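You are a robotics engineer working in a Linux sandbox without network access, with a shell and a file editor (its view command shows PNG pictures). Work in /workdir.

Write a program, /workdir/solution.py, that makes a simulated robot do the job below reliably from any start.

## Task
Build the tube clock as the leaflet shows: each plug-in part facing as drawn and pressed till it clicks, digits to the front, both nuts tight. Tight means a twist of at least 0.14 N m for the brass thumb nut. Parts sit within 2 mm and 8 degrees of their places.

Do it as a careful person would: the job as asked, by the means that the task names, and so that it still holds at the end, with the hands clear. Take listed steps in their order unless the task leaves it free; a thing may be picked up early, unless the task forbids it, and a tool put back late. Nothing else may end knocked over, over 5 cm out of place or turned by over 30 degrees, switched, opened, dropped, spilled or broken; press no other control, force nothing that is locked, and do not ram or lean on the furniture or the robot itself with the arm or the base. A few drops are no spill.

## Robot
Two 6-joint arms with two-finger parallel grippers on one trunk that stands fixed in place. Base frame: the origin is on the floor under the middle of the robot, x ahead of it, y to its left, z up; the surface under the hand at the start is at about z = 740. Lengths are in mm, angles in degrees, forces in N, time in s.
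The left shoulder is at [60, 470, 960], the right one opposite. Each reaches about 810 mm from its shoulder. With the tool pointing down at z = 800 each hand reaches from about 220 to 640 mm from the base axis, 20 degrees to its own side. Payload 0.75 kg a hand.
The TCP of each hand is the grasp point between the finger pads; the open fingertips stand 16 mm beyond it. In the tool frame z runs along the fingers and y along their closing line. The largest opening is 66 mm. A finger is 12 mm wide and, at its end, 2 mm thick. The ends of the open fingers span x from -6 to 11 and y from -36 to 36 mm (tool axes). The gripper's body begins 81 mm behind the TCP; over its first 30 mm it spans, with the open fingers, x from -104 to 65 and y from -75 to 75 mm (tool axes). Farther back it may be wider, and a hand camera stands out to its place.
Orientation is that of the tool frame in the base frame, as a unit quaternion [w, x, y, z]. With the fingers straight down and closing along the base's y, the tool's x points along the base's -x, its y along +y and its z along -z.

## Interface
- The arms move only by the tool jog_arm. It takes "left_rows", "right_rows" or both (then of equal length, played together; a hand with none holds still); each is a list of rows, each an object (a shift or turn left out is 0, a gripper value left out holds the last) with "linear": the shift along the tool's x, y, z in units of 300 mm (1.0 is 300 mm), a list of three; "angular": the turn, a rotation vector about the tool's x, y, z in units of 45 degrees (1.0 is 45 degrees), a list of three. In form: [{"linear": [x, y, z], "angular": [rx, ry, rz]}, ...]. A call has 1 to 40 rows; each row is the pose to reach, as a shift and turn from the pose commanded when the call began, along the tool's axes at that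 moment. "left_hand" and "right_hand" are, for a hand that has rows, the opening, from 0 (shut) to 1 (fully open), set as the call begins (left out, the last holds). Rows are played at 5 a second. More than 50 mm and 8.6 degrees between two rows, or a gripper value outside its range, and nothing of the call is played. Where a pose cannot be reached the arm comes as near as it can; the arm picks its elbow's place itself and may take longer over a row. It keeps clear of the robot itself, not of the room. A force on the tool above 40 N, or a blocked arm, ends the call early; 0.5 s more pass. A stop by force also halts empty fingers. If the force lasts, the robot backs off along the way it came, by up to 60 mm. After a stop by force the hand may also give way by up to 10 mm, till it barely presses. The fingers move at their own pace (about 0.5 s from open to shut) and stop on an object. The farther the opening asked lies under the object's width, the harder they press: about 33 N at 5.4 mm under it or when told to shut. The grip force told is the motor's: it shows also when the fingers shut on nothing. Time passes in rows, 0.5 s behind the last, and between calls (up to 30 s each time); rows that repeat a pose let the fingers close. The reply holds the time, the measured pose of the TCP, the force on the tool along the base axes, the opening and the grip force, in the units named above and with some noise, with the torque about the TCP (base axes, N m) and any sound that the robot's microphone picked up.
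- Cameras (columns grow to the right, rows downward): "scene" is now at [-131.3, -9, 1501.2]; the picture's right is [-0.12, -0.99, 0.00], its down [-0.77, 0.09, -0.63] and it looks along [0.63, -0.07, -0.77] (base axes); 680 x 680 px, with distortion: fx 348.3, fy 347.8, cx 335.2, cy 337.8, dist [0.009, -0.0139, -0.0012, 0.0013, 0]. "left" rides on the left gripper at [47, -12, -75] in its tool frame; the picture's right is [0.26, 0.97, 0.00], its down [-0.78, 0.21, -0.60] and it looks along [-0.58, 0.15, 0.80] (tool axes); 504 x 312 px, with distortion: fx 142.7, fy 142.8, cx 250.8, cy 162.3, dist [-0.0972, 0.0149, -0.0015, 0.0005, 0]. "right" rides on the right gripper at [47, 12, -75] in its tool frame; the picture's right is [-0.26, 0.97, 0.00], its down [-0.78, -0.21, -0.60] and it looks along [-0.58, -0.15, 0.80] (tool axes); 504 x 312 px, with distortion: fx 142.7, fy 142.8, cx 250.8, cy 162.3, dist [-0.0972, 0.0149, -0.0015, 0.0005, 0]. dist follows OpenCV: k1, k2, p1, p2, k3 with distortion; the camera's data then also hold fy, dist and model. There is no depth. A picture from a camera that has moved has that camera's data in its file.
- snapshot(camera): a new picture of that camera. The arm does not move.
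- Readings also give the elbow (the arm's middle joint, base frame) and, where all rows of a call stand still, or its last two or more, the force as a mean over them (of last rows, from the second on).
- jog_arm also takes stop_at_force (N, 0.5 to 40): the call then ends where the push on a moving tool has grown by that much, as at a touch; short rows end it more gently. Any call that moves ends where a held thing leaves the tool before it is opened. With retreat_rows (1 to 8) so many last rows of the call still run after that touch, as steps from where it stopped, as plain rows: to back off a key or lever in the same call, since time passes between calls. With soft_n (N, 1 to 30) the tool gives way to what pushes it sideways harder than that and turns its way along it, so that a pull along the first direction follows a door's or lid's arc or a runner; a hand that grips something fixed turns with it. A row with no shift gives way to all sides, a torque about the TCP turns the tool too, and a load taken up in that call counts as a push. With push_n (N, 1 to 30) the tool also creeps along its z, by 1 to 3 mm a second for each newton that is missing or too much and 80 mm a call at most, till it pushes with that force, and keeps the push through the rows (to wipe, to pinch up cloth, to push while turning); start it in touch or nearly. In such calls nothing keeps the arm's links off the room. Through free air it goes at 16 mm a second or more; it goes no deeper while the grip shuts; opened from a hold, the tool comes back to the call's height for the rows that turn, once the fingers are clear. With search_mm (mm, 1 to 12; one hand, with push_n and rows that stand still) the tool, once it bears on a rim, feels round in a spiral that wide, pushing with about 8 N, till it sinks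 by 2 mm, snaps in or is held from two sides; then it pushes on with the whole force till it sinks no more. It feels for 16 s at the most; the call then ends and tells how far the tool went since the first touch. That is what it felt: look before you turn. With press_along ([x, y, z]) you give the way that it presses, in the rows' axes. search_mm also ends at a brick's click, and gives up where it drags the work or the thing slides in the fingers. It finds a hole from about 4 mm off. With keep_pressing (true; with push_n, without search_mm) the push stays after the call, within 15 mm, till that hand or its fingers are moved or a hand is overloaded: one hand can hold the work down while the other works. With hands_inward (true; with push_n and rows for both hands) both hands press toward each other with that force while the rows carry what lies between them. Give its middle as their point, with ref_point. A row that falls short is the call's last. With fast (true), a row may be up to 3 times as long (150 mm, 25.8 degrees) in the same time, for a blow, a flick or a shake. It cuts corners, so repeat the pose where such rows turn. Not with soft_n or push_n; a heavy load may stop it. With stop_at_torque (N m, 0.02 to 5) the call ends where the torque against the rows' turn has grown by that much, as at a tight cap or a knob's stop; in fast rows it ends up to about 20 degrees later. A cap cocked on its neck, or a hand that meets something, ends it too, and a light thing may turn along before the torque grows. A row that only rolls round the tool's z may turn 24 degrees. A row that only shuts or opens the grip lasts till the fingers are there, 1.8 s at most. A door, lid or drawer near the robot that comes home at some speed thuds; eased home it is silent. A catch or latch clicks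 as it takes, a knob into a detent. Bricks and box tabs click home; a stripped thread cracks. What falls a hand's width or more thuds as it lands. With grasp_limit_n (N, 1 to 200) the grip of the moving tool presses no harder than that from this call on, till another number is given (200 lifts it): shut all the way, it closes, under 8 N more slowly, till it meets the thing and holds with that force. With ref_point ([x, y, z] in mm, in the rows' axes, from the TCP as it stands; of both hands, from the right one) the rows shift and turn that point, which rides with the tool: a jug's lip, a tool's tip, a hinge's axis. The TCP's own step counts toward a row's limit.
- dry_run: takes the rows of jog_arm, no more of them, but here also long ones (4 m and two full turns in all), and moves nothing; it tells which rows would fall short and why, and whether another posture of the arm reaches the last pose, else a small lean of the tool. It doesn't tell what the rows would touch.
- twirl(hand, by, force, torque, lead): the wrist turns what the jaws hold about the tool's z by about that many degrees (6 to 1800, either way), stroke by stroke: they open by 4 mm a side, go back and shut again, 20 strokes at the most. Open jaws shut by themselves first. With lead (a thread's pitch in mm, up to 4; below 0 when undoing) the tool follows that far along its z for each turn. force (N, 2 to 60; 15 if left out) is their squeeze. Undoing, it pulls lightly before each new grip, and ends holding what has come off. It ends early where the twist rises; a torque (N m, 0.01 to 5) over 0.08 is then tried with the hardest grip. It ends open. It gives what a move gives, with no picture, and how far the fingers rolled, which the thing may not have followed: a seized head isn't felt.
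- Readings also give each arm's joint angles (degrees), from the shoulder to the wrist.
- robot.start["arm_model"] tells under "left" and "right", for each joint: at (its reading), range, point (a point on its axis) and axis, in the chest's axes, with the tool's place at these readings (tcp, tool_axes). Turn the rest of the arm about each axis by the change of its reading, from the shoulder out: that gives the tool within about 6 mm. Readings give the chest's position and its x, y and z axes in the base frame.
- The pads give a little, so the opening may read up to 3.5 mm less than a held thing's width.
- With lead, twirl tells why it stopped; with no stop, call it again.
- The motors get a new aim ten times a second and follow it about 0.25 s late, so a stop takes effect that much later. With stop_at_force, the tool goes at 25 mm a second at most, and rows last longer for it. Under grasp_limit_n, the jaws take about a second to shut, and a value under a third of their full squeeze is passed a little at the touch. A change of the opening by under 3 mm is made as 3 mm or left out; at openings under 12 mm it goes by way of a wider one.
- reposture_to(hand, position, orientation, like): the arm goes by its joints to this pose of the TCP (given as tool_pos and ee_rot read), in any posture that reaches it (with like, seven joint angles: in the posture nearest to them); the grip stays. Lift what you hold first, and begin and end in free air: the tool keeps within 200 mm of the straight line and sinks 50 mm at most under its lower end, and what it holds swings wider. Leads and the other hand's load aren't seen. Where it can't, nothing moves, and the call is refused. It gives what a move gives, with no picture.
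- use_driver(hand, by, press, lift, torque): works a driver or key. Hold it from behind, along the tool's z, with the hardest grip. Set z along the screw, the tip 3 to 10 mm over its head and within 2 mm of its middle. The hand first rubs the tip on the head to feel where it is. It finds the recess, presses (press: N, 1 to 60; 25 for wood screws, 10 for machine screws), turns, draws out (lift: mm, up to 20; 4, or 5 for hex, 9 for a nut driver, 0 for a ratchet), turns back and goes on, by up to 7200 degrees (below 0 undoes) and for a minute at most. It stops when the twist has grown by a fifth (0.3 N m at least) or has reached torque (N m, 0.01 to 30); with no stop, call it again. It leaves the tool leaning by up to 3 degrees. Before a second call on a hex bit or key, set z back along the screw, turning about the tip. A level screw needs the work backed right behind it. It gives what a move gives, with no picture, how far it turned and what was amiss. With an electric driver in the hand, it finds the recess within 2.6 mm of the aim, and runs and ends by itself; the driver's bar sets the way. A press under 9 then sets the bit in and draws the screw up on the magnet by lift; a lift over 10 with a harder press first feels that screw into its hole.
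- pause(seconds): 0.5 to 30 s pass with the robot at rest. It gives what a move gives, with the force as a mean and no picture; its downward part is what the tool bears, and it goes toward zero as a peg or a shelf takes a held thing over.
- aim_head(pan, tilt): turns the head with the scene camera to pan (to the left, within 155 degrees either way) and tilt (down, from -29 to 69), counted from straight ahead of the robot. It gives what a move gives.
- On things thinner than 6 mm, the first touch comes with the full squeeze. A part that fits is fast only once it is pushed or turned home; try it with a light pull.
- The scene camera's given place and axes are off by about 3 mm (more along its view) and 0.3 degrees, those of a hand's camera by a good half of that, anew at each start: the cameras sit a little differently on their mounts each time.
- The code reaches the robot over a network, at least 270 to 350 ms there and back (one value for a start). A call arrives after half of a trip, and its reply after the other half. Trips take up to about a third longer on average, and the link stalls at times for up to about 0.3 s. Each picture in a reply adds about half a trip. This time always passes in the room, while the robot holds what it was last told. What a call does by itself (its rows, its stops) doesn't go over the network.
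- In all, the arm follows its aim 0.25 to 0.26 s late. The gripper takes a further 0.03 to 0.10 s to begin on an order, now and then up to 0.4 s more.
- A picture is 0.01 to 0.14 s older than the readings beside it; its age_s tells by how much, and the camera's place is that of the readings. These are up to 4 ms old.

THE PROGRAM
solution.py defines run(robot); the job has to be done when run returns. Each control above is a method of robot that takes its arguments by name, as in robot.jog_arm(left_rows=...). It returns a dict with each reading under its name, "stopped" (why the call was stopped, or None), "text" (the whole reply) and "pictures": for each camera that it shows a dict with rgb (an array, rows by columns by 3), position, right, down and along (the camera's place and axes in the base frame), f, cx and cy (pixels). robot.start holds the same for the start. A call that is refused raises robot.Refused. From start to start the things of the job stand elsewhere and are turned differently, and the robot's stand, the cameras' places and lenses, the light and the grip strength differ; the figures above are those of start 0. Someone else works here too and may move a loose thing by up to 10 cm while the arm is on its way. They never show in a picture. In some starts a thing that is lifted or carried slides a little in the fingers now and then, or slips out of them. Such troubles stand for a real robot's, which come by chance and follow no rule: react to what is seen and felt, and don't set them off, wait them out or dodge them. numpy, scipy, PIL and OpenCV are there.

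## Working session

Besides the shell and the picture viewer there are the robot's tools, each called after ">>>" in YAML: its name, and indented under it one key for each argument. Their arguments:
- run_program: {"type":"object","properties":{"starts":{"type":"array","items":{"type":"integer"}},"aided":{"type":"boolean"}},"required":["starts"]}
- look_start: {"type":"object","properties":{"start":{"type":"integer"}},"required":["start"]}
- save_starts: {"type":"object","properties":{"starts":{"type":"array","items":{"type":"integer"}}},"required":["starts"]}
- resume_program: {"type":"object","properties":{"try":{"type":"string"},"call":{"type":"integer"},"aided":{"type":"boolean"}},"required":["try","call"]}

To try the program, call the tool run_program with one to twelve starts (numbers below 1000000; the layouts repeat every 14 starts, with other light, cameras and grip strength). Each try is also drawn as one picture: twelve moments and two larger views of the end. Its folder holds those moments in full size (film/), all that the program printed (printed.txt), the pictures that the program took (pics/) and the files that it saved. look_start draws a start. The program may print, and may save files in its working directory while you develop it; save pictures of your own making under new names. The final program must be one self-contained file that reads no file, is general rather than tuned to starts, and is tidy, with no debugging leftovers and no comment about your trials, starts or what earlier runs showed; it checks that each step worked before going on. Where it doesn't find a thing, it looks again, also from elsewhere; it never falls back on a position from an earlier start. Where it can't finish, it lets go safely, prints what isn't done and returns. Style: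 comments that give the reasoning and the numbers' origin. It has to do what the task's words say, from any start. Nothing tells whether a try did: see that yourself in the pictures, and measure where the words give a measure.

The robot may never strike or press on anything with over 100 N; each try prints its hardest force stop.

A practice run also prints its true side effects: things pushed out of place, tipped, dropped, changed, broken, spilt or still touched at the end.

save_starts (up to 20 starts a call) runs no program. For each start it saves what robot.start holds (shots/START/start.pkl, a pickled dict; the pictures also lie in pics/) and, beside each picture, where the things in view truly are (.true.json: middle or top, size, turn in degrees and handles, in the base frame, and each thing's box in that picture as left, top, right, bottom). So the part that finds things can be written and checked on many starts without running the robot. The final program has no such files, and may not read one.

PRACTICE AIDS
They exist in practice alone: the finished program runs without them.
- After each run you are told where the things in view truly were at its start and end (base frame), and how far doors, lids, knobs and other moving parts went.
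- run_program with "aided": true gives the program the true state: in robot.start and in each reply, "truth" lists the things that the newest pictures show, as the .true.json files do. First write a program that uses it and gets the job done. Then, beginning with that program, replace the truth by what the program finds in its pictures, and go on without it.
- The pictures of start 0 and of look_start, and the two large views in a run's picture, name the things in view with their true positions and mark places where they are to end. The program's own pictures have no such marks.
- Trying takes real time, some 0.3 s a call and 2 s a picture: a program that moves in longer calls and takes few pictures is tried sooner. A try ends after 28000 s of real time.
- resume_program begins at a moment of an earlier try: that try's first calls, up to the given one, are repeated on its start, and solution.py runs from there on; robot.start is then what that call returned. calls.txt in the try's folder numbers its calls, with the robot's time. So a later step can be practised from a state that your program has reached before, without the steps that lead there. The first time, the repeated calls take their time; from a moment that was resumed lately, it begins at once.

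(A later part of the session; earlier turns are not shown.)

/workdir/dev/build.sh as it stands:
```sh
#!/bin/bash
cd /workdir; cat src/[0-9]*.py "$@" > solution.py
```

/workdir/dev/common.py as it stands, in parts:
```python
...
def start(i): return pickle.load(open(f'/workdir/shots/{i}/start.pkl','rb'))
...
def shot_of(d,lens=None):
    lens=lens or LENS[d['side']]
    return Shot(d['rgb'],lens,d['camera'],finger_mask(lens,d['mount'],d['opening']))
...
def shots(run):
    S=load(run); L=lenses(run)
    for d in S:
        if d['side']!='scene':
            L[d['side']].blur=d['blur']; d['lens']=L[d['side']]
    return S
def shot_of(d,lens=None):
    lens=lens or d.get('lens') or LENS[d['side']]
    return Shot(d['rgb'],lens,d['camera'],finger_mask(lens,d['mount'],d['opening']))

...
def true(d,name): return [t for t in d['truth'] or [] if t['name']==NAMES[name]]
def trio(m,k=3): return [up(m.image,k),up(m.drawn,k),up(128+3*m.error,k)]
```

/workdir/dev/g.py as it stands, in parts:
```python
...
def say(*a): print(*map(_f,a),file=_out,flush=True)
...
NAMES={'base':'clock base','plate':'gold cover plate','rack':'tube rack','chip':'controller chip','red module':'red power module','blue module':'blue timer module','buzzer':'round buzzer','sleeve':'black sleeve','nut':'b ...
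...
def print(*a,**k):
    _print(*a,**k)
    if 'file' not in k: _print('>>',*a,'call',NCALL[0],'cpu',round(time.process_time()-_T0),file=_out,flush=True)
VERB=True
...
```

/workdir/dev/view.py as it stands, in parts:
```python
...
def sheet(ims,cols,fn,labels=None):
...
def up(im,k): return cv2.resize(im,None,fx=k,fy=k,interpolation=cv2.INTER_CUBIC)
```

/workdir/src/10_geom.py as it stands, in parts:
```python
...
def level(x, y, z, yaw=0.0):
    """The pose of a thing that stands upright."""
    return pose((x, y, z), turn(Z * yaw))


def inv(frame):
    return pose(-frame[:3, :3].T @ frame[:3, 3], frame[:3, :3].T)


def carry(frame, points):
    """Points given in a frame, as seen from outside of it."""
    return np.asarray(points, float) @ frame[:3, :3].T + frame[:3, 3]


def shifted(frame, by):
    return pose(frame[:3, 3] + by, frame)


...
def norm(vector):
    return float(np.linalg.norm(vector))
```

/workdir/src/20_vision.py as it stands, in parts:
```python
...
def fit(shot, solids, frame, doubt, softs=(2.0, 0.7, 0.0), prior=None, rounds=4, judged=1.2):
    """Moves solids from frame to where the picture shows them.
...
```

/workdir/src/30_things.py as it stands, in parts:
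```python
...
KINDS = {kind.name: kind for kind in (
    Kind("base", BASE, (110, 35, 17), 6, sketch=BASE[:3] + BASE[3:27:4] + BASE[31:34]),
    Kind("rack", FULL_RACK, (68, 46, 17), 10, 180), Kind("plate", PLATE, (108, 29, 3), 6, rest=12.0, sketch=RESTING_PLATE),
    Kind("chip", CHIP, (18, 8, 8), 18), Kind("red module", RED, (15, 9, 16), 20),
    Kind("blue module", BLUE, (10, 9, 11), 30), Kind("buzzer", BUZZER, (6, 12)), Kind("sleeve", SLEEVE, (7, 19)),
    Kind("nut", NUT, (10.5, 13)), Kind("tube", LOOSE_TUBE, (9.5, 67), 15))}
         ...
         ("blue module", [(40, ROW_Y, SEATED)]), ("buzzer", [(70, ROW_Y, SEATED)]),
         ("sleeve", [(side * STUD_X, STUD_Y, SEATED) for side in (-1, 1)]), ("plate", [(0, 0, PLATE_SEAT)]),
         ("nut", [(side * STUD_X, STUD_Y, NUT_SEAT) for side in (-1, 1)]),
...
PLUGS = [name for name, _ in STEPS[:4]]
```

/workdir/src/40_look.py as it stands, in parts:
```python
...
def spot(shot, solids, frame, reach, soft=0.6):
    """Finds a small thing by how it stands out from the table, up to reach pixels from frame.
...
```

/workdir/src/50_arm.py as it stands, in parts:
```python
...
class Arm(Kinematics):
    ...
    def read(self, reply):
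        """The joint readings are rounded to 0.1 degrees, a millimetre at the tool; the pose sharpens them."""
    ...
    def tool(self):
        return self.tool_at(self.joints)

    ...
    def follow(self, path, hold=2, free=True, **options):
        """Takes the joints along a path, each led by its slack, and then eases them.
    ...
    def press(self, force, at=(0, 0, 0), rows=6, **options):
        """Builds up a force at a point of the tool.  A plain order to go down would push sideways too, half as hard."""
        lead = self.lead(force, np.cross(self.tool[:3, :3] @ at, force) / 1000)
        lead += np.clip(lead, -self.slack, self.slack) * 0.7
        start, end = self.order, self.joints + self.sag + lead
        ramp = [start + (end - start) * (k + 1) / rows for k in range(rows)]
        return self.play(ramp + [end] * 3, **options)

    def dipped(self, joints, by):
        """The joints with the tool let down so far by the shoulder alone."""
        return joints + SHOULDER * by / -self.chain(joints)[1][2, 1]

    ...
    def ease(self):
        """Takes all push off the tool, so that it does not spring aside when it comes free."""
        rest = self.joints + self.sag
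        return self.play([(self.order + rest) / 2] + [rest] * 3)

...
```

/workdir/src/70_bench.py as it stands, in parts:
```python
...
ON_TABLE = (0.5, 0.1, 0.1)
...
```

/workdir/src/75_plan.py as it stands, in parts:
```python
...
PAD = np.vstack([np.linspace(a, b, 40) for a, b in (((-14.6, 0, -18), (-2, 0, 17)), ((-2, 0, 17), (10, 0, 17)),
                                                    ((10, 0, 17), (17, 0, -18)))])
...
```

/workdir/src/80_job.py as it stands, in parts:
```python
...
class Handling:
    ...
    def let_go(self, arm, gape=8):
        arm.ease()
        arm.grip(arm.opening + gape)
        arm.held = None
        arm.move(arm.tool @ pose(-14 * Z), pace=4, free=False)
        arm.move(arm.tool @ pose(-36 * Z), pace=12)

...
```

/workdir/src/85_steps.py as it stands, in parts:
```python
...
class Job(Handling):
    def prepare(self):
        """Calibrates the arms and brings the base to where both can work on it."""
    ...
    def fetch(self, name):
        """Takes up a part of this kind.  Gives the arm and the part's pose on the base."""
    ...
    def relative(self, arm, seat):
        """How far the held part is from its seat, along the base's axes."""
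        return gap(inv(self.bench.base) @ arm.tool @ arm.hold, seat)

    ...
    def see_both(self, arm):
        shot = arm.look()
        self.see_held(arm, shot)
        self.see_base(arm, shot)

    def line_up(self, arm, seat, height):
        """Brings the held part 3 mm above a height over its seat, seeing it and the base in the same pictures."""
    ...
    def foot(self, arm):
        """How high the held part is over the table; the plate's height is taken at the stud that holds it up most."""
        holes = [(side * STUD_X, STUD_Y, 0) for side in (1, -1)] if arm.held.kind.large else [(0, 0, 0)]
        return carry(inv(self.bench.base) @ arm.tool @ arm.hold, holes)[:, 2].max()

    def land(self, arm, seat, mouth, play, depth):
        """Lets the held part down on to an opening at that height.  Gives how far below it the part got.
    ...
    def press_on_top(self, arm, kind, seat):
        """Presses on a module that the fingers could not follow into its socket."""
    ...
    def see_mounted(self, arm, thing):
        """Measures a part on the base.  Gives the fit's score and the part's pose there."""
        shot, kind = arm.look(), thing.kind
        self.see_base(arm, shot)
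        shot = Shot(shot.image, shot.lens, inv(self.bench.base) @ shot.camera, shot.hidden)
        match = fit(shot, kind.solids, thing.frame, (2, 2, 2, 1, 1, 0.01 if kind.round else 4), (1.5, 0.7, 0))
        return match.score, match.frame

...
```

>>> resume_program:
  try: "033_start9"
  call: 438
  aided: true

```text
start 9: the program ran to its end; ended at 1518 s after 271 calls; force stops 0; side effects: tc cover is still touched; picture: runs/038_start9/film.png
truly, at the start (base frame, mm): clock base middle [319.0, -158.0, 764.0], turned -97.0 degrees; gold cover plate middle [591.0, 47.0, 753.0], turned -91.0 degrees; black sleeve middle [444.0, -260.0, 749.0], turned -166.0 degrees; black sleeve middle [409.0, -56.0, 749.0], turned -157.0 degrees; controller chip middle [451.0, 43.0, 744.0], turned 74.0 degrees; red power module middle [472.0, -114.0, 748.0], turned -15.0 degrees; blue timer module middle [653.0, -416.0, 746.0], turned 104.0 degrees; round buzzer middle [517.0, -122.0, 746.0], turned -25.0 degrees; brass thumb nut middle [563.0, -255.0, 746.0], turned -18.0 degrees; brass thumb nut middle [659.0, -135.0, 746.0], turned -87.0 degrees; digit tube middle [400.0, 260.0, 778.0], turned -77.0 degrees; digit tube middle [404.0, 214.0, 778.0], turned -99.0 degrees; digit tube middle [408.0, 168.0, 778.0], turned -60.0 degrees; digit tube middle [451.0, 264.0, 778.0], turned -90.0 degrees; digit tube middle [456.0, 219.0, 778.0], turned -73.0 degrees; digit tube middle [460.0, 173.0, 778.0], turned -113.0 degrees
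truly, at the end (base frame, mm): clock base middle [280.0, -11.0, 764.0], turned -90.0 degrees; gold cover plate middle [281.0, -13.0, 794.0], turned -90.0 degrees; black sleeve middle [284.0, 86.0, 767.0], turned -140.0 degrees; black sleeve middle [284.0, -108.0, 767.0], turned -116.0 degrees; controller chip middle [297.0, 44.0, 762.0], turned -91.0 degrees; red power module middle [297.0, -9.0, 766.0], turned -90.0 degrees; blue timer module middle [297.0, -51.0, 764.0], turned -90.0 degrees; round buzzer middle [297.0, -81.0, 764.0], turned -9.0 degrees; brass thumb nut middle [563.0, -255.0, 746.0], turned -18.0 degrees; brass thumb nut middle [659.0, -135.0, 746.0], turned -87.0 degrees; digit tube middle [400.0, 260.0, 778.0], turned -77.0 degrees; digit tube middle [404.0, 214.0, 778.0], turned -99.0 degrees; digit tube middle [408.0, 168.0, 778.0], turned -60.0 degrees; digit tube middle [451.0, 264.0, 778.0], turned -90.0 degrees; digit tube middle [456.0, 219.0, 778.0], turned -73.0 degrees; digit tube middle [460.0, 173.0, 778.0], turned -113.0 degrees
```

```bash
cd /workdir; grep -v '^   held' runs/038*/out.txt | sed -E 's/np.float64\(([0-9.-]{1,5})[0-9]*\)/\1/g' | cut -c1-170
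```

```text
  plan plate [589.6 49.9] -90.89 left lean 30 roll 0 w 5 to [280.4 -10.7] leeway 1.34 25.55
   loose #0 plate 0.84 0.67 moved [-0.4 -0.6 -0.1] err [-1.8 2.3 -1.5] -0.0
   loose #1 plate 0.81 0.63 moved [0.6 -0.0 0.5] err [-2.1 2.3 -1.6] 0.5
   gripped #2 0.82 moved [-0.2 -0.3 0.1 0.1 0.1 0.0] tip -4.7 err [-1.9 2.6 -1.6] 0.4
  took plate open 3.8 grip 25.8 hold [-5.9 -0.3 20.8] call 451
  lined [0.1 0.3 3.6 0.1 0.1 -0.2]
LAND 0 (12, 0.757, 3.441) depth 2.82 [-0.7 -1.0 0.0 0.3 0.0] F [-0.1 0.1 0.9] call 473
   in [-0.7 -1.0 -0.2 1.1 -0.0] 47.37
LAND 1 (12, 0.648, 3.775) depth 2.67 [-1.0 -0.0 -0.1 0.5 -0.2] F [-0.5 2.3 0.1] call 490
   in [-0.8 0.1 -0.4 -0.2 -0.0] 45.72
LAND 2 (11, 0.530, 1.596) depth 4.42 [-0.8 -0.6 -0.1 0.2 -0.0] F [0.1 2.0 1.0] call 506
   in [-0.7 -0.8 -0.3 0.4 0.1] 44.64
LAND 3 (1, 0.324, 5.868) depth 4.51 [-0.2 -0.6 -0.2 0.4 -0.0] F [-0.9 3.1 0.5] call 513
   in [-0.7 -0.9 -0.6 0.5 -0.1] 44.02
LAND 4 (1, 0.354, 4.376) depth 3.51 [-0.9 -0.4 -0.1 0.3 -0.1] F [0.2 0.4 -0.2] call 519
   in [-0.6 -0.4 -0.2 0.4 -0.1] 45.63
LAND 5 (8, 0.607, 3.313) depth 2.73 [-0.9 -0.3 -0.1 0.4 -0.0] F [-0.8 1.2 0.6] call 532
   in [-0.7 -0.3 -0.2 0.6 0.0] 46.36
LAND 6 (5, 0.604, 5.015) depth 4.36 [-1.2 -0.8 -0.1 0.6 -0.0] F [-1.1 2.5 1.6] call 543
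   in [-0.7 -0.9 -0.4 0.2 -0.0] 43.64
LAND 7 (2, 0.351, 4.432) depth 4.04 [-1.0 -0.9 0.1 0.6 0.0] F [-0.7 3.6 0.6] call 550
   in [-0.8 -0.9 -0.3 0.7 -0.0] 44.17
LAND 8 (3, 0.037, 4.645) depth 2.84 [-1.2 -0.1 0.0 0.5 0.0] F [-0.4 1.0 0.9] call 558
   in [-0.8 0.0 -0.1 0.1 0.2] 45.64
LAND 9 (4, 0.456, 1.652) depth 3.61 [-1.4 -0.5 -0.1 0.5 -0.0] F [-0.2 3.8 1.2] call 568
   in [-0.7 -0.3 -0.3 0.2 -0.1] 44.67
LAND 10 (5, 0.459, 3.102) depth 2.63 [-1.5 -1.1 -0.0 0.5 -0.0] F [-0.4 3.3 1.1] call 578
   in [-0.8 -0.7 -0.2 0.5 0.1] 46.55
LAND 11 (8, 0.098, 4.690) depth 2.65 [-0.7 -0.3 -0.0 0.3 0.1] F [-0.4 -0.3 2.2] call 591
   in [-0.7 -0.5 -0.3 -0.2 0.1] 46.04
LAND 12 (2, 0.472, 4.125) depth 3.34 [-1.1 -0.4 -0.1 0.4 0.1] F [-0.2 2.4 0.4] call 599
   in [-0.7 -0.8 -0.4 -0.1 0.0] 44.47
LAND 13 (1, 0.117, 1.781) depth 2.28 [-0.7 -0.9 -0.1 0.4 -0.1] F [-0.5 1.9 -0.2] call 605
   in [-0.6 -0.9 -0.3 0.1 0.0] 45.81
LAND 14 (7, 0.695, 3.616) depth 3.97 [-0.1 -0.1 -0.0 0.1 -0.1] F [1.0 -1.3 -0.1] call 617
   in [-0.1 0.0 -0.3 -0.5 -0.1] 45.55
LAND 15 (4, 0.520, 2.883) depth 2.93 [-0.5 -0.8 0.0 0.3 0.1] F [-0.6 1.7 0.8] call 627
   in [-0.7 -0.9 -0.2 0.4 0.0] 45.82
LAND 16 (3, 0.404, 4.636) depth 2.59 [-0.7 0.2 0.2 0.4 -0.0] F [-0.6 0.5 0.7] call 635
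   in [-0.7 0.1 -0.0 0.3 -0.0] 45.99
LAND 17 (0, 0.437, 1.909) depth 2.96 [-0.5 -0.1 0.2 0.4 0.3] F [-1.2 1.2 1.7] call 640
   in [-0.5 -0.1 -0.1 -0.0 0.3] 45.08
LAND 18 (3, 0.349, 3.346) depth 3.57 [-0.8 -0.0 0.1 0.3 0.2] F [-0.7 4.3 1.6] call 649
   in [-0.7 -0.3 -0.2 0.3 0.2] 45.01
LAND 19 (9, 0.510, 1.796) depth 3.7 [-0.8 -0.4 0.0 0.2 0.0] F [-0.4 2.9 1.6] call 663
   in [-0.7 -0.5 -0.2 0.4 0.2] 45.63
LAND 20 (2, 0.239, 5.010) depth 2.42 [-0.0 -0.3 -0.0 0.3 -0.0] F [-0.7 3.2 0.2] call 670
   in [-0.8 -0.6 -0.2 0.2 -0.2] 45.13
LAND 21 (6, 0.634, 3.776) depth 3.63 [-0.1 -0.0 0.1 0.1 0.0] F [-0.6 2.1 1.8] call 682
   in [-0.6 -0.0 -0.1 0.2 0.1] 45.35
LAND 22 (9, 0.513, 3.539) depth 3.45 [-0.9 0.0 0.1 0.2 0.2] F [0.4 1.9 -0.3] call 696
   in [-0.7 -0.0 -0.2 -0.4 0.2] 45.88
LAND 23 (4, 0.350, 5.277) depth 3.57 [-0.1 -0.0 -0.0 0.1 0.1] F [-0.6 1.5 2.6] call 705
   in [0.0 0.0 -0.1 0.2 0.2] 45.4
```

```bash
cd /workdir && grep -h '^==' runs/033_start2/out.txt | head -8 | tr '\n' ';'; echo; grep -h '^==' runs/033_start5/out.txt | head -8 | tr '\n' ';'; echo;  grep -h '^==' runs/033_start7/out.txt | head -8 | tr '\n' ';'
sed -i 's/("plate", \[(0, 0, PLATE_SEAT)\])/("plate", [(0, -0.4, PLATE_SEAT)])/' src/30_things.py
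cat > dev/x.py <<'E'
RESUME=None; VERB=False
def main(job):
    job.prepare(); rng=np.random.default_rng(0)
    for name in PLUGS:
        arm,seat=job.fetch(name); thing=arm.held
        job.line_up(arm,seat,21)
        for i,(dx,dy) in enumerate([(0,2.5),(0,0),(0,0),(0,-2.5),(0,0),(.7,0),(-.7,0),(0,.7),(0,-.7),(0,0)]):
            aim=shifted(seat,(dx,dy,0))
            d=job.land(arm,aim,21,0.4 if abs(dy)<2 else 1,3.0); r=job.relative(arm,seat); d2=0
            if abs(dy)<2: arm.press(-4*Z,(3,0,13)); d2=21-job.foot(arm)
            say('LAND',name,(dx,dy),job.info[0],'depth',d,d2,r[[0,1]],job.relative(arm,seat)[[0,1,3,4,5]],'tip',carry(inv(job.bench.base)@arm.tool,PAD)[:,2].min())
            if i in (0,1,9):
                arm.ease(); job.see_both(arm); say('   seen',job.relative(arm,seat)[[0,1,3,4,5]],job.foot(arm),[(t['foot_top_z'][0]-740,t.get('tilt')) for t in TRUTH['last'] if t['name']==NAMES[name]])
            if i==9: break
            arm.ease()
            arm.follow([arm.dipped(arm.joints,-4-max(d,d2))],free=False)
        job.link.heard=''; job.let_go(arm); thing.frame=seat; say(job.see_mounted(arm,thing)[0])
        try: job.press_on_top(arm,thing.kind,seat)
        except Trouble: say('NO CLICK')
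        job.bench.mounted.append(thing); job.see_mounted(arm,thing)
E
dev/build.sh dev/g.py dev/x.py
```

```text
== place_base call 18;== chip call 88;== recover call 155 last shot #36 last score 0.89;== chip call 164;== recover call 180 last shot #40 last score 0.89;== chip call 189;== recover call 192 last shot #42 last score 0.51;== chip call 201;
== place_base call 18;== chip call 67;== red module call 129;== blue module call 175;== recover call 178 last shot #43 last score 0.57;== blue module call 187;== recover call 187 last shot #44 last score -0.06;== blue module call 196;
== place_base call 18;== chip call 67;== red module call 114;== blue module call 163;== recover call 249 last shot #55 last score 0.85;== blue module call 266;== recover call 352 last shot #73 last score 0.79;== blue module call 368;
```

>>> run_program:
  starts: [3,7]
  aided: true

```text
start 3: the program ran to its end; ended at 101 s after 30 calls; force stops 0; side effects: none; picture: runs/039_start3/film.png
truly, at the start (base frame, mm): clock base middle [342.0, 34.0, 764.0], turned -97.0 degrees; gold cover plate middle [581.0, -183.0, 753.0], turned -87.0 degrees; black sleeve middle [531.0, -321.0, 749.0], turned -61.0 degrees; black sleeve middle [402.0, -107.0, 749.0], turned -158.0 degrees; controller chip middle [601.0, -464.0, 744.0], turned -64.0 degrees; red power module middle [513.0, -164.0, 748.0], turned 82.0 degrees; blue timer module middle [401.0, -186.0, 746.0], turned -144.0 degrees; brass thumb nut middle [591.0, -337.0, 746.0], turned -116.0 degrees; brass thumb nut middle [668.0, -280.0, 746.0], turned -100.0 degrees; digit tube middle [472.0, 145.0, 778.0], turned -83.0 degrees; digit tube middle [471.0, 99.0, 778.0], turned -105.0 degrees; digit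 tube middle [470.0, 53.0, 778.0], turned -66.0 degrees; digit tube middle [524.0, 144.0, 778.0], turned -96.0 degrees; digit tube middle [523.0, 98.0, 778.0], turned -79.0 degrees; digit tube middle [522.0, 52.0, 778.0], turned -119.0 degrees; tube rack middle [497.0, 99.0, 748.0], turned -91.0 degrees
truly, at the end (base frame, mm): clock base middle [304.0, 1.0, 764.0], turned -87.0 degrees; gold cover plate middle [581.0, -183.0, 753.0], turned -87.0 degrees; black sleeve middle [531.0, -321.0, 749.0], turned -61.0 degrees; black sleeve middle [402.0, -107.0, 749.0], turned -158.0 degrees; controller chip middle [601.0, -464.0, 744.0], turned -64.0 degrees; red power module middle [513.0, -164.0, 748.0], turned 82.0 degrees; blue timer module middle [401.0, -186.0, 746.0], turned -144.0 degrees; brass thumb nut middle [591.0, -337.0, 746.0], turned -116.0 degrees; brass thumb nut middle [668.0, -280.0, 746.0], turned -100.0 degrees; digit tube middle [472.0, 145.0, 778.0], turned -83.0 degrees; digit tube middle [471.0, 99.0, 778.0], turned -105.0 degrees; digit tube middle [470.0, 53.0, 778.0], turned -66.0 degrees; digit tube middle [524.0, 144.0, 778.0], turned -96.0 degrees; digit tube middle [523.0, 98.0, 778.0], turned -79.0 degrees; digit tube middle [522.0, 52.0, 778.0], turned -119.0 degrees; tube rack middle [497.0, 99.0, 748.0], turned -91.0 degrees
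FAILED

start 7: the program ran to its end; ended at 701 s after 314 calls; force stops 0; side effects: none; picture: runs/039_start7/film.png
truly, at the start (base frame, mm): clock base middle [349.0, -84.0, 764.0], turned 102.0 degrees; gold cover plate middle [659.0, 88.0, 753.0], turned -99.0 degrees; black sleeve middle [519.0, -86.0, 749.0], turned -143.0 degrees; black sleeve middle [679.0, -136.0, 749.0], turned 83.0 degrees; controller chip middle [676.0, -337.0, 744.0], turned 146.0 degrees; red power module middle [494.0, -353.0, 748.0], turned 171.0 degrees; blue timer module middle [519.0, -42.0, 746.0], turned -141.0 degrees; brass thumb nut middle [629.0, -144.0, 746.0], turned -69.0 degrees; digit tube middle [494.0, 302.0, 778.0], turned -73.0 degrees; digit tube middle [502.0, 256.0, 778.0], turned -95.0 degrees; digit tube middle [509.0, 211.0, 778.0], turned -56.0 degrees; digit tube middle [545.0, 310.0, 778.0], turned -86.0 degrees; digit tube middle [553.0, 265.0, 778.0], turned -69.0 degrees; digit tube middle [560.0, 219.0, 778.0], turned -109.0 degrees; tube rack middle [527.0, 260.0, 748.0], turned -81.0 degrees; cover rest middle [659.0, 88.0, 746.0], turned -101.0 degrees
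truly, at the end (base frame, mm): clock base middle [299.0, -24.0, 764.0], turned -91.0 degrees; gold cover plate middle [659.0, 88.0, 753.0], turned -99.0 degrees; black sleeve middle [519.0, -86.0, 749.0], turned -143.0 degrees; black sleeve middle [679.0, -136.0, 749.0], turned 83.0 degrees; controller chip middle [317.0, 30.0, 762.0], turned -91.0 degrees; red power module middle [316.0, -23.0, 766.0], turned -90.0 degrees; blue timer module middle [580.0, -66.0, 746.0], turned -136.0 degrees; round buzzer middle [726.0, -267.0, 746.0], turned -126.0 degrees; brass thumb nut middle [629.0, -144.0, 746.0], turned -69.0 degrees; brass thumb nut middle [606.0, -244.0, 746.0], turned 77.0 degrees; digit tube middle [494.0, 302.0, 778.0], turned -73.0 degrees; digit tube middle [502.0, 256.0, 778.0], turned -95.0 degrees; digit tube middle [509.0, 211.0, 778.0], turned -56.0 degrees; digit tube middle [545.0, 310.0, 778.0], turned -86.0 degrees; digit tube middle [553.0, 265.0, 778.0], turned -69.0 degrees; digit tube middle [560.0, 219.0, 778.0], turned -109.0 degrees
FAILED
```

```bash
cd /workdir; for r in runs/039*; do grep -E 'LAND|seen|mounted|CLICK|HEARD|gripped|table|File' $r/out.txt | sed -E 's/np.float64\(([0-9.-]{1,5})[0-9]*\)/\1/g' | cut -c1-130; done
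```

```text
   gripped #10 0.85 moved [0.5 0.2 -0.1 -0.0 -0.0 0.3] tip 20.31 err [4.1 2.3 0.1] -0.1
  File "solution.py", line 1642, in place_base   File "solution.py", line 1570, in set_down   File "solution.py", line 1372, in go
   gripped #10 0.82 moved [0.1 0.0 -0.1 -0.0 0.0 0.2] tip 20.65 err [-0.8 0.9 0.1] 0.2
   table right -1.91 F [0.1 0.0 3.3] miss [0.4 -0.3 -3.0] err [-3.2 -0.8 -1.9] -0.0
   gripped #25 0.77 moved [0.3 -0.0 0.1 0.3 -0.0 -0.8] tip 5.25 err [-3.2 -1.7 -1.9] 0.8 tilt 1
LAND chip (0, 2.5) 1 depth 0.94 0 [1.1 1.1] [1.1 1.1 -0.0 -0.2 -0.1] tip 25.31
   seen [0.6 0.9 0.1 -0.2 -0.2] 20.01 [(21.0, 1)]
LAND chip (0, 0) 9 depth 2.2 3.03 [0.3 -0.4] [0.6 -0.4 0.1 -0.1 -0.1] tip 23.22
   seen [-0.3 -0.2 0.1 -0.3 0.1] 18.21 [(19.0, 1)]
LAND chip (0, 0) 9 depth 2.25 3.13 [0.2 -0.2] [0.8 -0.6 -0.1 -0.1 0.1] tip 23.12
LAND chip (0, -2.5) 2 depth 0.78 0 [0.4 -1.9] [0.4 -1.9 0.0 -0.1 -0.1] tip 25.47
LAND chip (0, 0) 5 depth 2.59 3.71 [-0.4 0.5] [-0.0 0.4 0.2 -0.1 -0.1] tip 22.54
LAND chip (0.7, 0) 3 depth 0.85 2.29 [-0.0 -0.0] [1.3 -0.9 -0.1 0.1 0.2] tip 23.96
LAND chip (-0.7, 0) 4 depth 1.15 1.56 [-1.2 0.3] [-1.0 0.1 0.1 -0.0 -0.0] tip 24.69
LAND chip (0, 0.7) 4 depth 1.93 3.33 [-0.3 -0.2] [0.8 -0.4 0.1 -0.3 0.3] tip 22.93
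LAND chip (0, -0.7) 8 depth 0.13 1.99 [-0.1 1.0] [1.3 -0.1 -0.2 -0.2 -0.3] tip 24.27
LAND chip (0, 0) 1 depth 2.09 3.23 [-0.4 0.2] [0.7 -0.2 0.1 -0.3 -0.1] tip 23.03
   seen [0.1 -0.3 0.1 -0.3 0.6] 17.86 [(19.0, 1)]
  mounted #31 chip 0.72 [0.1 -0.4 0.3 0.1 -0.4 -0.4] true err [-0.5 0.5 -1.2] -0.4
   HEARD snap 194
  mounted #33 chip 0.88 [-0.1 -0.1 -0.6 0.1 -0.0 0.3] true err [0.3 0.2 0.0] -0.5
   table right -1.47 F [-2.8 -0.7 7.0] miss [-0.2 0.9 -3.2] err [-3.3 -0.7 -1.5] -0.1
   gripped #36 0.83 moved [-0.2 -0.2 0.0 -0.0 0.0 -0.2] tip 3.93 err [-3.2 -1.0 -2.0] 0.1
LAND red module (0, 2.5) 2 depth 1.54 0 [0.5 2.5] [0.5 2.5 -0.0 -0.2 -0.0] tip 23.41
   seen [1.1 2.5 -0.1 -0.5 -0.1] 19.74 [(21.0, 0)]
LAND red module (0, 0) 1 depth 2.48 3.46 [0.7 -0.5] [1.1 -0.6 -0.1 -0.3 0.1] tip 21.5
   seen [-0.9 0.5 -0.1 -0.3 0.5] 17.65 [(19.0, 0)]
LAND red module (0, 0) 3 depth 3.53 3.72 [0.4 -0.6] [0.4 -0.7 -0.3 -0.3 0.0] tip 21.24
LAND red module (0, -2.5) 2 depth 1.81 0 [0.1 -3.0] [0.1 -3.0 -0.2 -0.2 0.1] tip 23.15
LAND red module (0, 0) 5 depth 2.51 3.73 [-0.3 -0.6] [0.4 -0.6 -0.1 0.1 0.2] tip 21.19
LAND red module (0.7, 0) 5 depth 2.74 3.79 [0.8 -0.6] [0.7 -0.8 -0.1 -0.0 -0.3] tip 21.15
LAND red module (-0.7, 0) 0 depth 1.44 2.86 [-0.1 -0.6] [0.6 -1.1 -0.2 0.1 -0.0] tip 22.07
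LAND red module (0, 0.7) 7 depth 3.56 3.73 [-0.4 0.3] [-0.5 0.3 -0.1 -0.1 -0.0] tip 21.21
LAND red module (0, -0.7) 2 depth 2.04 2.96 [0.1 -0.6] [0.7 -1.2 -0.1 -0.3 0.1] tip 22.0
LAND red module (0, 0) 3 depth 2.37 3.27 [-0.3 -0.0] [-0.1 -0.0 0.1 0.1 0.1] tip 21.65
   seen [-0.4 0.1 0.1 0.0 0.2] 17.89 [(19.0, 0)]
  mounted #42 red module 0.92 [-0.2 0.3 0.4 0.3 -0.2 -0.4] true err [-1.1 0.0 -1.0] 0.2
   HEARD snap 308
  mounted #44 red module 0.92 [-0.0 0.2 -0.3 0.2 -0.0 0.2] true err [-1.3 1.0 0.0] -0.8
  File "solution.py", line 2099, in run   File "solution.py", line 2108, in main   File "solution.py", line 1657, in fetch   File 
```

```bash
cd /workdir; cut -c1-250 runs/039_start3/out.txt; cat runs/039_start3/calls.txt | tail -8; for s in 1 3 6 8; do echo $s; grep -E 'mounted.*tube|face|gripped|took tube' runs/033_start$s/out.txt | awk '/face/{f=f" "$NF} /gripped/{g=$0} /mounted/{n=split(g,a,"err"); print "  face",f,"| gripped",a[2],"| final",$0; f=""}' | sed 's/mounted #[0-9]* tube//' | cut -c1-170; done
```

```text
survey #0 base err [6.4 -0.8 0.0] 0.2 plat err [8.0 -3.1 0.0] -0.3|slee err [7.4 -5.7 0.0]|nut err [11.4 -6.5 0.0]|slee err [6.8 -3.3 0.0]|blue err [5.0 -1.7 -0.5] -6.0|red  err [9.9 -3.6 0.0] -2.0|chip err [6.2 -6.9 0.0] -8.0|nut err [10.6 -4.2 0.0]
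learn left 7 blur 0.65 mount [0.1 -0.5 -0.1] off [-0.4 0.5 -0.2 3.1 0.4 -0.5] stand [0.9 -1.7 0.0] err [4.3 3.1 0.0] 0.3
== place_base call 18
  plan base [346.3 37.1] -96.69 left lean -0 roll -0 w 19 to [300.0 -20.0] leeway 23.78 18.05
   loose #8 base 0.91 0.97 moved [-0.1 -0.4 -0.1] err [4.2 2.7 0.0] 0.2
   loose #9 base 0.87 0.93 moved [-0.2 0.1 0.0] err [4.0 2.8 0.0] 0.2
   gripped #10 0.85 moved [0.5 0.2 -0.1 -0.0 -0.0 0.3] tip 20.31 err [4.1 2.3 0.1] -0.1
  took base open 17.1 grip 29.3 hold [4.0 14.2 37.3] call 28
   held #11 0.86 moved [0.0 -0.0 -0.3 -0.2 -0.3 0.0] err [4.2 2.3 0.4] -0.2 tilt 1
   call 30 stopped in row 5 (left hand): the held thing left the tool; the commanded pose is now the  
  File "solution.py", line 1642, in place_base   File "solution.py", line 1570, in set_down   File "solution.py", line 1372, in go   File "solution.py", line 1378, in fly   File "solution.py", line 1506, in check_hold sol.Trouble: the base is no long
23 86.5 s snapshot
24 89.4 s jog_arm
25 91.0 s jog_arm
26 91.3 s snapshot
27 94.9 s jog_arm
28 96.8 s jog_arm
29 97.1 s snapshot
30 100.8 s jog_arm
1
  face  0.1 | gripped  [-3.2 -0.1 0.1] -0.3 | final    0.59 [1.7 1.5 2.4 0.0 -0.0 -2.5] true err [-2.6 -0.8 -0.9] -0.4
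  face  0.9 | gripped  [-3.0 0.4 0.6] 1.1 tilt 1 | final    0.71 [0.6 0.8 1.6 0.2 -0.3 -7.8] true err [-3.3 -0.5 -0.7] 0.5
  face  -1.6 | gripped  [-3.1 -0.4 -0.3] -3.4 tilt 1 | final    0.6 [1.4 1.4 0.5 0.1 -0.1 -7.7] true err [-3.2 0.1 -0.5] -3.5
  face  -0.1 | gripped  [-2.9 0.2 0.8] 0.2 tilt 1 | final    0.61 [1.5 0.3 0.7 -0.1 -0.2 0.3] true err [-3.7 0.1 -0.2] 0.6
  face  0.5 | gripped  [-2.5 -0.2 -0.2] -0.2 | final    0.38 [2.8 1.5 3.7 0.0 -0.0 -0.7] true err [-3.2 -0.8 -0.2] -0.4
  face  -0.0 0.1 -10.7 | gripped  [-3.4 0.2 -0.5] -10.8 tilt 1 | final    0.37 [3.3 -0.9 0.1 -0.0 0.4 -1.0] true err [-2.9 -0.3 -0.6] -9.5
3
  face  -0.7 | gripped  [2.0 3.2 -1.6] -1.6 tilt 1 | final    0.59 [2.8 2.0 3.4 -0.1 -0.0 4.4] true err [2.0 2.7 -0.3] -1.6
  face  0.3 | gripped  [1.7 4.0 -0.5] 1.6 tilt 1 | final    0.44 [3.4 1.0 2.5 0.1 0.0 -4.4] true err [2.2 2.0 0.2] 1.2
  face  0.7 | gripped  [1.0 3.3 -0.7] -1.3 tilt 1 | final    0.63 [1.0 0.7 3.8 0.4 -0.1 3.0] true err [1.9 2.6 -0.6] -1.7
  face  0.8 | gripped  [2.4 3.9 -0.6] -0.2 tilt 1 | final    0.62 [0.4 4.5 5.2 -0.1 -0.0 0.9] true err [2.0 2.8 -0.2] -0.6
  face  -0.4 | gripped  [1.8 3.5 -0.5] 0.9 tilt 1 | final    0.51 [4.1 1.0 3.1 -0.4 -0.1 8.9] true err [2.3 2.4 0.0] 1.3
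  face  0.0 | gripped  [1.0 3.3 -0.6] 0.3 | final    0.67 [0.7 0.3 2.8 0.2 -0.4 -2.7] true err [1.7 3.4 0.1] 0.4
6
  face  0.8 | gripped  [-3.3 0.8 -0.4] 1.0 tilt 1 | final    0.49 [0.5 1.1 3.7 0.2 0.0 2.8] true err [-2.5 0.3 0.3] 1.1
  face  0.9 | gripped  [-3.8 0.5 -0.8] 1.8 tilt 1 | final    0.56 [1.6 1.3 1.2 -0.1 -0.1 -1.5] true err [-1.9 0.3 0.2] 1.0
  face  0.3 | gripped  [-2.7 0.6 -1.1] -0.3 | final    0.57 [1.2 1.0 3.8 0.4 0.1 1.6] true err [-1.9 -0.0 0.4] -0.8
  face  0.2 | gripped  [-2.6 0.5 -0.3] 0.6 tilt 1 | final    0.69 [1.4 0.9 0.4 0.0 -0.3 0.6] true err [-2.6 -0.8 0.1] 0.1
  face  0.2 | gripped  [-3.0 0.3 0.2] 0.2 tilt 1 | final    0.68 [1.7 1.1 2.7 0.1 -0.1 5.5] true err [-1.8 -1.0 0.1] 0.1
  face  0.6 | gripped  [-3.1 -0.4 -0.6] 0.3 | final    0.63 [1.7 2.4 1.0 0.0 0.1 -1.7] true err [-1.2 -0.6 0.7] 0.1
8
  face  -0.3 | gripped  [6.6 -0.5 0.9] -1.8 | final    0.49 [1.4 1.2 4.0 0.2 0.1 -3.1] true err [7.3 -1.2 -0.9] -1.4
  face  1.1 | gripped  [8.0 -1.2 0.6] -0.0 tilt 1 | final    0.47 [2.4 0.2 1.1 0.1 -0.0 -3.0] true err [6.3 -0.8 -0.5] -0.5
  face  0.2 | gripped  [8.1 -0.6 0.4] 0.3 | final    0.53 [3.0 0.9 1.7 0.1 0.1 -1.4] true err [6.0 -0.3 -0.3] 0.7
  face  0.1 | gripped  [7.8 -1.4 0.0] -1.5 tilt 1 | final    0.5 [2.8 0.7 1.9 0.1 -0.0 -3.3] true err [6.5 -1.2 -0.1] -1.3
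  face  0.4 | gripped  [7.2 -0.9 0.5] -3.5 tilt 1 | final    0.5 [3.8 1.6 1.7 -0.1 0.1 2.5] true err [6.1 -0.8 0.3] -4.3
  face  0.5 | gripped  [8.0 -1.1 0.2] -0.5 tilt 1 | final    0.44 [1.9 -0.1 2.7 0.1 0.2 -6.8] true err [5.8 -0.6 -0.3] -0.6
```

```bash
cd /workdir; grep -h '^   loose' runs/033_*/out.txt | sed -E 's/(red|blue) module/\1/' | awk '{n=$3; s[n]=s[n]" "$4} END{for(n in s) print n":"s[n]}' | while read l; do echo "${l%%:*}: $(echo ${l#*:} | tr ' ' '\n' | sort -n | head -12 | tr '\n' ' ')"; done; grep -h -B1 -A0 '^== recover' runs/033_*/out.txt | grep -v '^--' | paste - - | sed -E 's/call [0-9]+ cpu [0-9]+//; s/== recover//' | cut -c1-150; sed -n '/== chip call 88/,/== chip call 201/p' runs/033_start2/out.txt | grep -v '^   base\|^   held' | cut -c1-200
```

```text
nut: 0.75 0.81 0.91 0.92 0.92 0.92 0.92 0.92 0.93 0.93 0.94 0.94 
base: 0.85 0.87 0.87 0.88 0.89 0.89 0.9 0.9 0.9 0.91 0.91 0.92 
red: 0.88 0.9 0.91 0.92 0.92 0.92 0.92 0.93 0.93 0.94 0.94 0.94 
plate: 0.77 0.78 0.81 0.83 0.83 0.83 0.84 0.86 0.87 0.87 0.87 0.88 
chip: 0.71 0.74 0.76 0.79 0.79 0.81 0.82 0.83 0.83 0.84 0.84 0.85 
tube: 0.77 0.77 0.78 0.78 0.79 0.8 0.81 0.81 0.82 0.82 0.82 0.83 
sleeve: 0.78 0.95 0.96 0.96 0.96 0.96 0.96 0.96 0.97 0.97 0.97 0.97 
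buzzer: 0.96 0.97 0.97 0.98 0.98 0.98 0.98 0.98 0.98 0.98 0.98 0.99 
blue: 0.66 0.75 0.76 0.77 0.81 0.85 0.86 0.88 0.89 0.9 0.91 0.93 
>> Trying again: the base is not where it was. 	 call 969 last shot #183 last score 0.46
>> Trying again: the base is not where it was. 	 call 1012 last shot #192 last score 0.48
>> Trying again: the chip does not click home. 	 call 155 last shot #36 last score 0.89
>> Trying again: the chip is not square between the fingers. 	 call 180 last shot #40 last score 0.89
>> Trying again: the chip is not where it was. 	 call 192 last shot #42 last score 0.51
>> Trying again: the chip is not square between the fingers. 	 call 217 last shot #46 last score 0.9
>> Trying again: the chip is not square between the fingers. 	 call 243 last shot #50 last score 0.9
>> Trying again: the chip is not square between the fingers. 	 call 269 last shot #54 last score 0.91
>> Trying again: the chip is not square between the fingers. 	 call 293 last shot #58 last score 0.9
>> Trying again: the chip is not square between the fingers. 	 call 320 last shot #62 last score 0.92
>> Trying again: the chip is not square between the fingers. 	 call 344 last shot #65 last score 0.9
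>> Trying again: the blue module is not where it was. 	 call 178 last shot #43 last score 0.57
>> Trying again: no blue module is in sight. 	 call 187 last shot #44 last score -0.06
>> Trying again: the blue module is not where it was. 	 call 199 last shot #46 last score 0.65
>> Trying again: no blue module is in sight. 	 call 208 last shot #47 last score -0.08
>> Trying again: the blue module is not where it was. 	 call 226 last shot #51 last score 0.61
>> Trying again: no blue module is in sight. 	 call 235 last shot #52 last score -0.05
>> Trying again: the blue module is not where it was. 	 call 247 last shot #54 last score 0.62
>> Trying again: no blue module is in sight. 	 call 256 last shot #55 last score -0.07
>> Trying again: the blue module does not click home. 	 call 361 last shot #74 last score 0.93
>> Trying again: the base is not where it was. 	 call 331 last shot #73 last score 0.33
>> Trying again: the blue module does not click home. 	 call 249 last shot #55 last score 0.85
>> Trying again: the blue module does not click home. 	 call 352 last shot #73 last score 0.79
>> Trying again: the buzzer is out of reach. 	 call 405 last shot #81 last score 0.9
>> Trying again: the plate does not go over its stud. 	 call 652 last shot #132 last score 0.75
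>> Trying again: the nut slips in the fingers. 	 call 708 last shot #126 last score 0.77
>> Trying again: the chip does not click home. 	 call 152 last shot #39 last score 0.86
>> Trying again: the plate does not go over its stud. 	 call 511 last shot #111 last score 0.81
== chip call 88
  plan chip [475.3 -173.1] 90.0 right lean -0 roll -0 w 16 to [315.1 34.0] leeway 21.84 11.81
   loose #26 chip 0.76 1.0 moved [3.1 -0.1 -9.7] err [2.4 2.8 0.0] -0.7
   loose #27 chip 0.83 1.0 moved [-0.2 -0.3 0.2] err [2.2 2.5 0.0] -0.5
   table right -1.49 F [-2.0 -2.8 2.4] miss [1.6 0.7 -3.0] err [2.0 1.9 -1.5] -0.5
   gripped #28 0.76 moved [-1.6 -0.4 -0.0 0.0 0.1 -0.6] tip 2.46 err [1.4 1.9 -1.9] 0.1
  took chip open 14.5 grip 23.1 hold [1.5 -0.4 19.5] call 104
  lined [0.4 -0.7 2.0 0.1 -0.1 -0.0]
   press 5.0 F [2.3 4.5 8.6] moved [-0.2 -1.1 -1.8] z 18.8
  enter True foot -3.21 [0.6 0.3 0.2 -0.0 0.1] err [0.7 4.5 -1.7] 0.1
   press 9.0 F [-1.0 -2.1 9.5] moved [-0.5 -0.7 -0.5] z 18.3
   press 16.0 F [-0.5 -2.3 15.5] moved [-0.5 -0.1 -1.5] z 16.8
  lined [0.3 -0.0 0.9 -0.0 -0.0 0.1]
   press 5.0 F [-0.5 0.2 4.4] moved [-0.9 -2.0 -2.3] z 18.1
   call 132 None  [2.5, -4.1, -1.0]
  enter True foot -5.11 [-0.4 0.6 -0.2 0.3 2.6] err [2.9 3.4 -2.5] 0.4 tilt 2
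   press 9.0 F [0.2 6.7 12.9] moved [-1.4 0.5 -0.3] z 16.6
   press 16.0 F [1.9 8.9 19.2] moved [0.0 -0.1 0.0] z 16.7
   press 8.0 F [1.4 3.0 14.7] moved [-0.0 -0.0 -0.1] None
   press 15.0 F [-1.6 -2.1 19.3] moved [0.0 -0.1 0.0] None
   press 21.0 F [1.6 2.5 27.2] moved [-0.0 -0.1 -0.1] None
   press 28.0 F [1.8 3.6 33.6] moved [0.0 -0.0 0.0] None
>> Trying again: the chip does not click home. call 155 cpu 97
== recover call 155 last shot #36 last score 0.89
 line 1953, in finish  line 1913, in build  line 1833, in mount  line 1787, in plug_in  line 1806, in press_on_top
survey #37 base err [2.4 3.0 0.0] -0.2 plat err [2.4 1.5 0.0] -0.2|slee err [1.1 2.5 0.0]|blue err [3.8 2.2 -0.5] 0.0|slee err [3.0 1.6 0.0]|nut err [1.0 1.4 0.0]|nut err [0.2 2.2 0.0]|red  err [3.9 1
== chip call 164
  plan chip [330.2 421.2] 0.0 left lean -0 roll -0 w 16 to [324.5 23.0] leeway 13.41 21.27
   loose #38 chip 0.93 1.0 moved [0.8 -0.9 179.3] err [5.9 400.3 -21.0] -99.7 tilt 3
  plan chip [330.9 420.3] 179.25 left lean -0 roll -0 w 16 to [324.5 23.0] leeway 13.61 22.16
   loose #39 chip 0.92 1.0 moved [-0.8 -0.1 -0.0] err [5.2 400.2 -21.0] -99.8 tilt 3
   loose #40 chip 0.89 1.0 moved [0.6 -0.1 0.9] err [5.8 400.1 -21.0] -98.9 tilt 3
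   table left -0.67 F [-11.0 2.9 24.8] miss [0.6 -0.5 -3.0] err [6.1 400.2 -21.7] -98.9 tilt 3
>> Trying again: the chip is not square between the fingers. call 180 cpu 119
== recover call 180 last shot #40 last score 0.89
 line 1953, in finish  line 1913, in build  line 1830, in mount  line 1651, in fetch  line 1542, in take
survey #41 base err [2.4 3.0 0.0] -0.2 plat err [2.4 1.5 0.0] -0.2|slee err [1.1 2.5 0.0]|blue err [3.8 2.2 -0.5] 0.0|nut err [1.0 1.4 0.0]|slee err [3.0 1.6 0.0]|nut err [0.2 2.2 0.0]|red  err [3.9 1
== chip call 189
  plan chip [540.0 -516.7] 0.0 right lean -0 roll -0 w 16 to [324.5 23.0] leeway 25.73 13.7
>> Trying again: the chip is not where it was. call 192 cpu 135
== recover call 192 last shot #42 last score 0.51
 line 1913, in build  line 1830, in mount  line 1651, in fetch  line 1522, in take  line 1457, in see_loose
survey #43 base err [2.4 3.0 0.0] -0.2 plat err [2.3 1.5 0.0] -0.1|slee err [1.1 2.5 0.0]|blue err [3.8 2.2 -0.5] 0.0|slee err [3.0 1.6 0.0]|nut err [1.0 1.4 0.0]|nut err [0.2 2.2 0.0]|red  err [3.9 1
== chip call 201
```

```bash
cd /workdir/dev; python - <<'E'
from common import *
ims=[up(start(i)['pictures']['scene']['rgb'][170:470,60:660],1.3) for i in (2,5,9,12)]
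sheet(ims,2,'/workdir/v/a.png',['2','5','9','12'])
E
```

```text
(no output)
```

View /workdir/v/a.png

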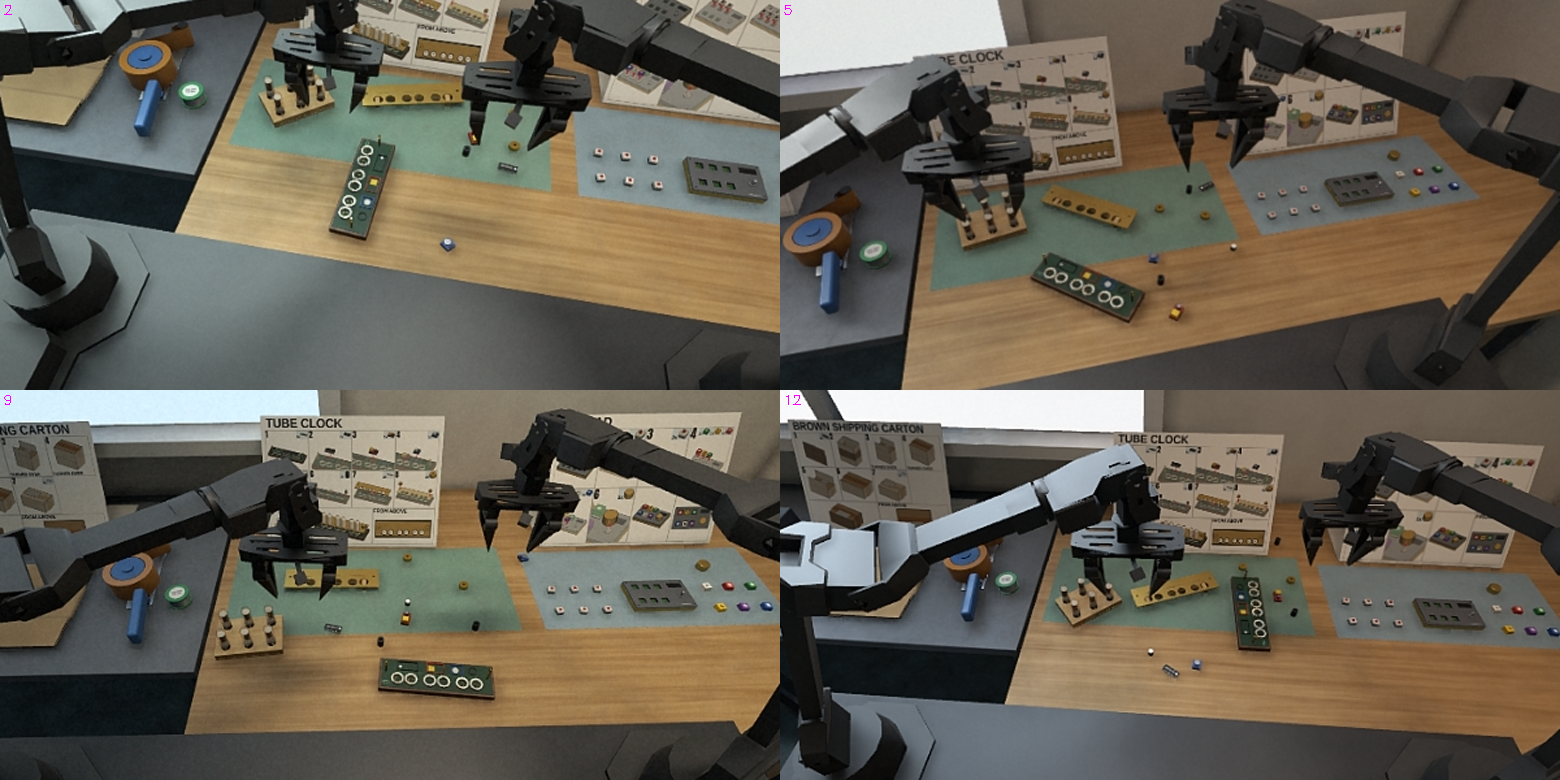

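```bash
cd /workdir/dev; export OMP_NUM_THREADS=1; cat > l1.py <<'E'
from common import *
import re
ims=[]; res={}
for run in ['033_start%d'%i for i in (1,2,3,5,6,7,8,9)]:
    S=shots(run); txt=open(f'/workdir/runs/{run}/out.txt').read()
    items=[(int(a),b) for a,b in re.findall(r'loose #(\d+) ([a-z]+(?: module)?)',txt)]+[(int(b),a) for a,b in re.findall(r'the ([a-z ]+) is not where it was.*\n== recover call \d+ last shot #(\d+)',txt)]
    for i,name in items:
        k=KINDS[name]
        if k.large or name=='tube': continue
        d=S[i]; d['lens'].blur=d['blur']; sh=shot_of(d); tool=d['camera']@inv(d['mount'])
        at=tool[:3,3]+tool[:3,2]*(745-tool[2,3])/tool[2,2]; F=level(*at[:2],740)
        reach=25*143/norm(at-sh.camera[:3,3])
        sc,st=max((spot(sh,k.solids,F@level(0,0,0,y),reach) for y in k.turns),key=first_of)
        m=fit(sh,k.solids,st,(4,4,*ON_TABLE,0.01 if k.round else 8),(2,1,0))
        sc2=spot(sh,k.solids,m.frame,1)[0]
        T=true(d,name); ok=any(norm(m.frame[:2,3]-t['centre'][:2])<15 for t in T)
        res.setdefault((name,ok),[]).append((round(sc2,2),round(m.score,2)))
        if (not ok or m.score<0.7) and len(ims)<24: ims+=trio(m,3)[:2]
for k,v in res.items(): print(k,sorted(v)[:9],sorted(v)[-1])
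sheet(ims,8,'/workdir/v/a.png')
E
timeout 500 python l1.py
```

```text
('chip', True) [(0.51, 0.91), (0.6, 0.17), (0.65, 0.09), (0.66, 0.37), (0.69, 0.77), (0.7, 0.79), (0.72, 0.86), (0.75, 0.22), (0.75, 0.84)] (0.86, 0.91)
('red module', True) [(0.64, 0.96), (0.67, 0.92), (0.68, 0.32), (0.69, 0.93), (0.69, 0.94), (0.69, 0.98), (0.73, 0.93), (0.74, 0.91), (0.75, 0.92)] (0.86, 0.95)
('blue module', True) [(0.59, 0.93), (0.61, 0.89), (0.63, 0.75), (0.65, 0.58), (0.66, 0.81), (0.69, 0.62), (0.69, 0.96), (0.7, 0.61), (0.7, 0.67)] (0.93, 0.93)
('buzzer', True) [(0.79, 0.98), (0.82, 0.98), (0.84, 0.97), (0.88, 0.98), (0.89, 0.98), (0.89, 0.98), (0.89, 0.98), (0.92, 0.99), (0.93, 0.98)] (0.94, 0.99)
('sleeve', True) [(0.85, 0.98), (0.86, 0.97), (0.88, 0.96), (0.88, 0.98), (0.89, 0.96), (0.89, 0.96), (0.91, 0.97), (0.91, 0.98), (0.92, 0.96)] (0.98, 0.97)
('nut', True) [(0.63, 0.73), (0.66, 0.91), (0.66, 0.92), (0.67, 0.92), (0.67, 0.96), (0.68, 0.93), (0.68, 0.95), (0.71, 0.81), (0.72, 0.96)] (0.8, 0.92)
('chip', False) [(0.72, 0.42), (0.75, 0.75), (0.76, 0.53), (0.77, 0.89), (0.77, 0.91), (0.77, 0.92), (0.77, 0.92), (0.78, 0.9), (0.78, 0.91)] (0.79, 0.93)
```

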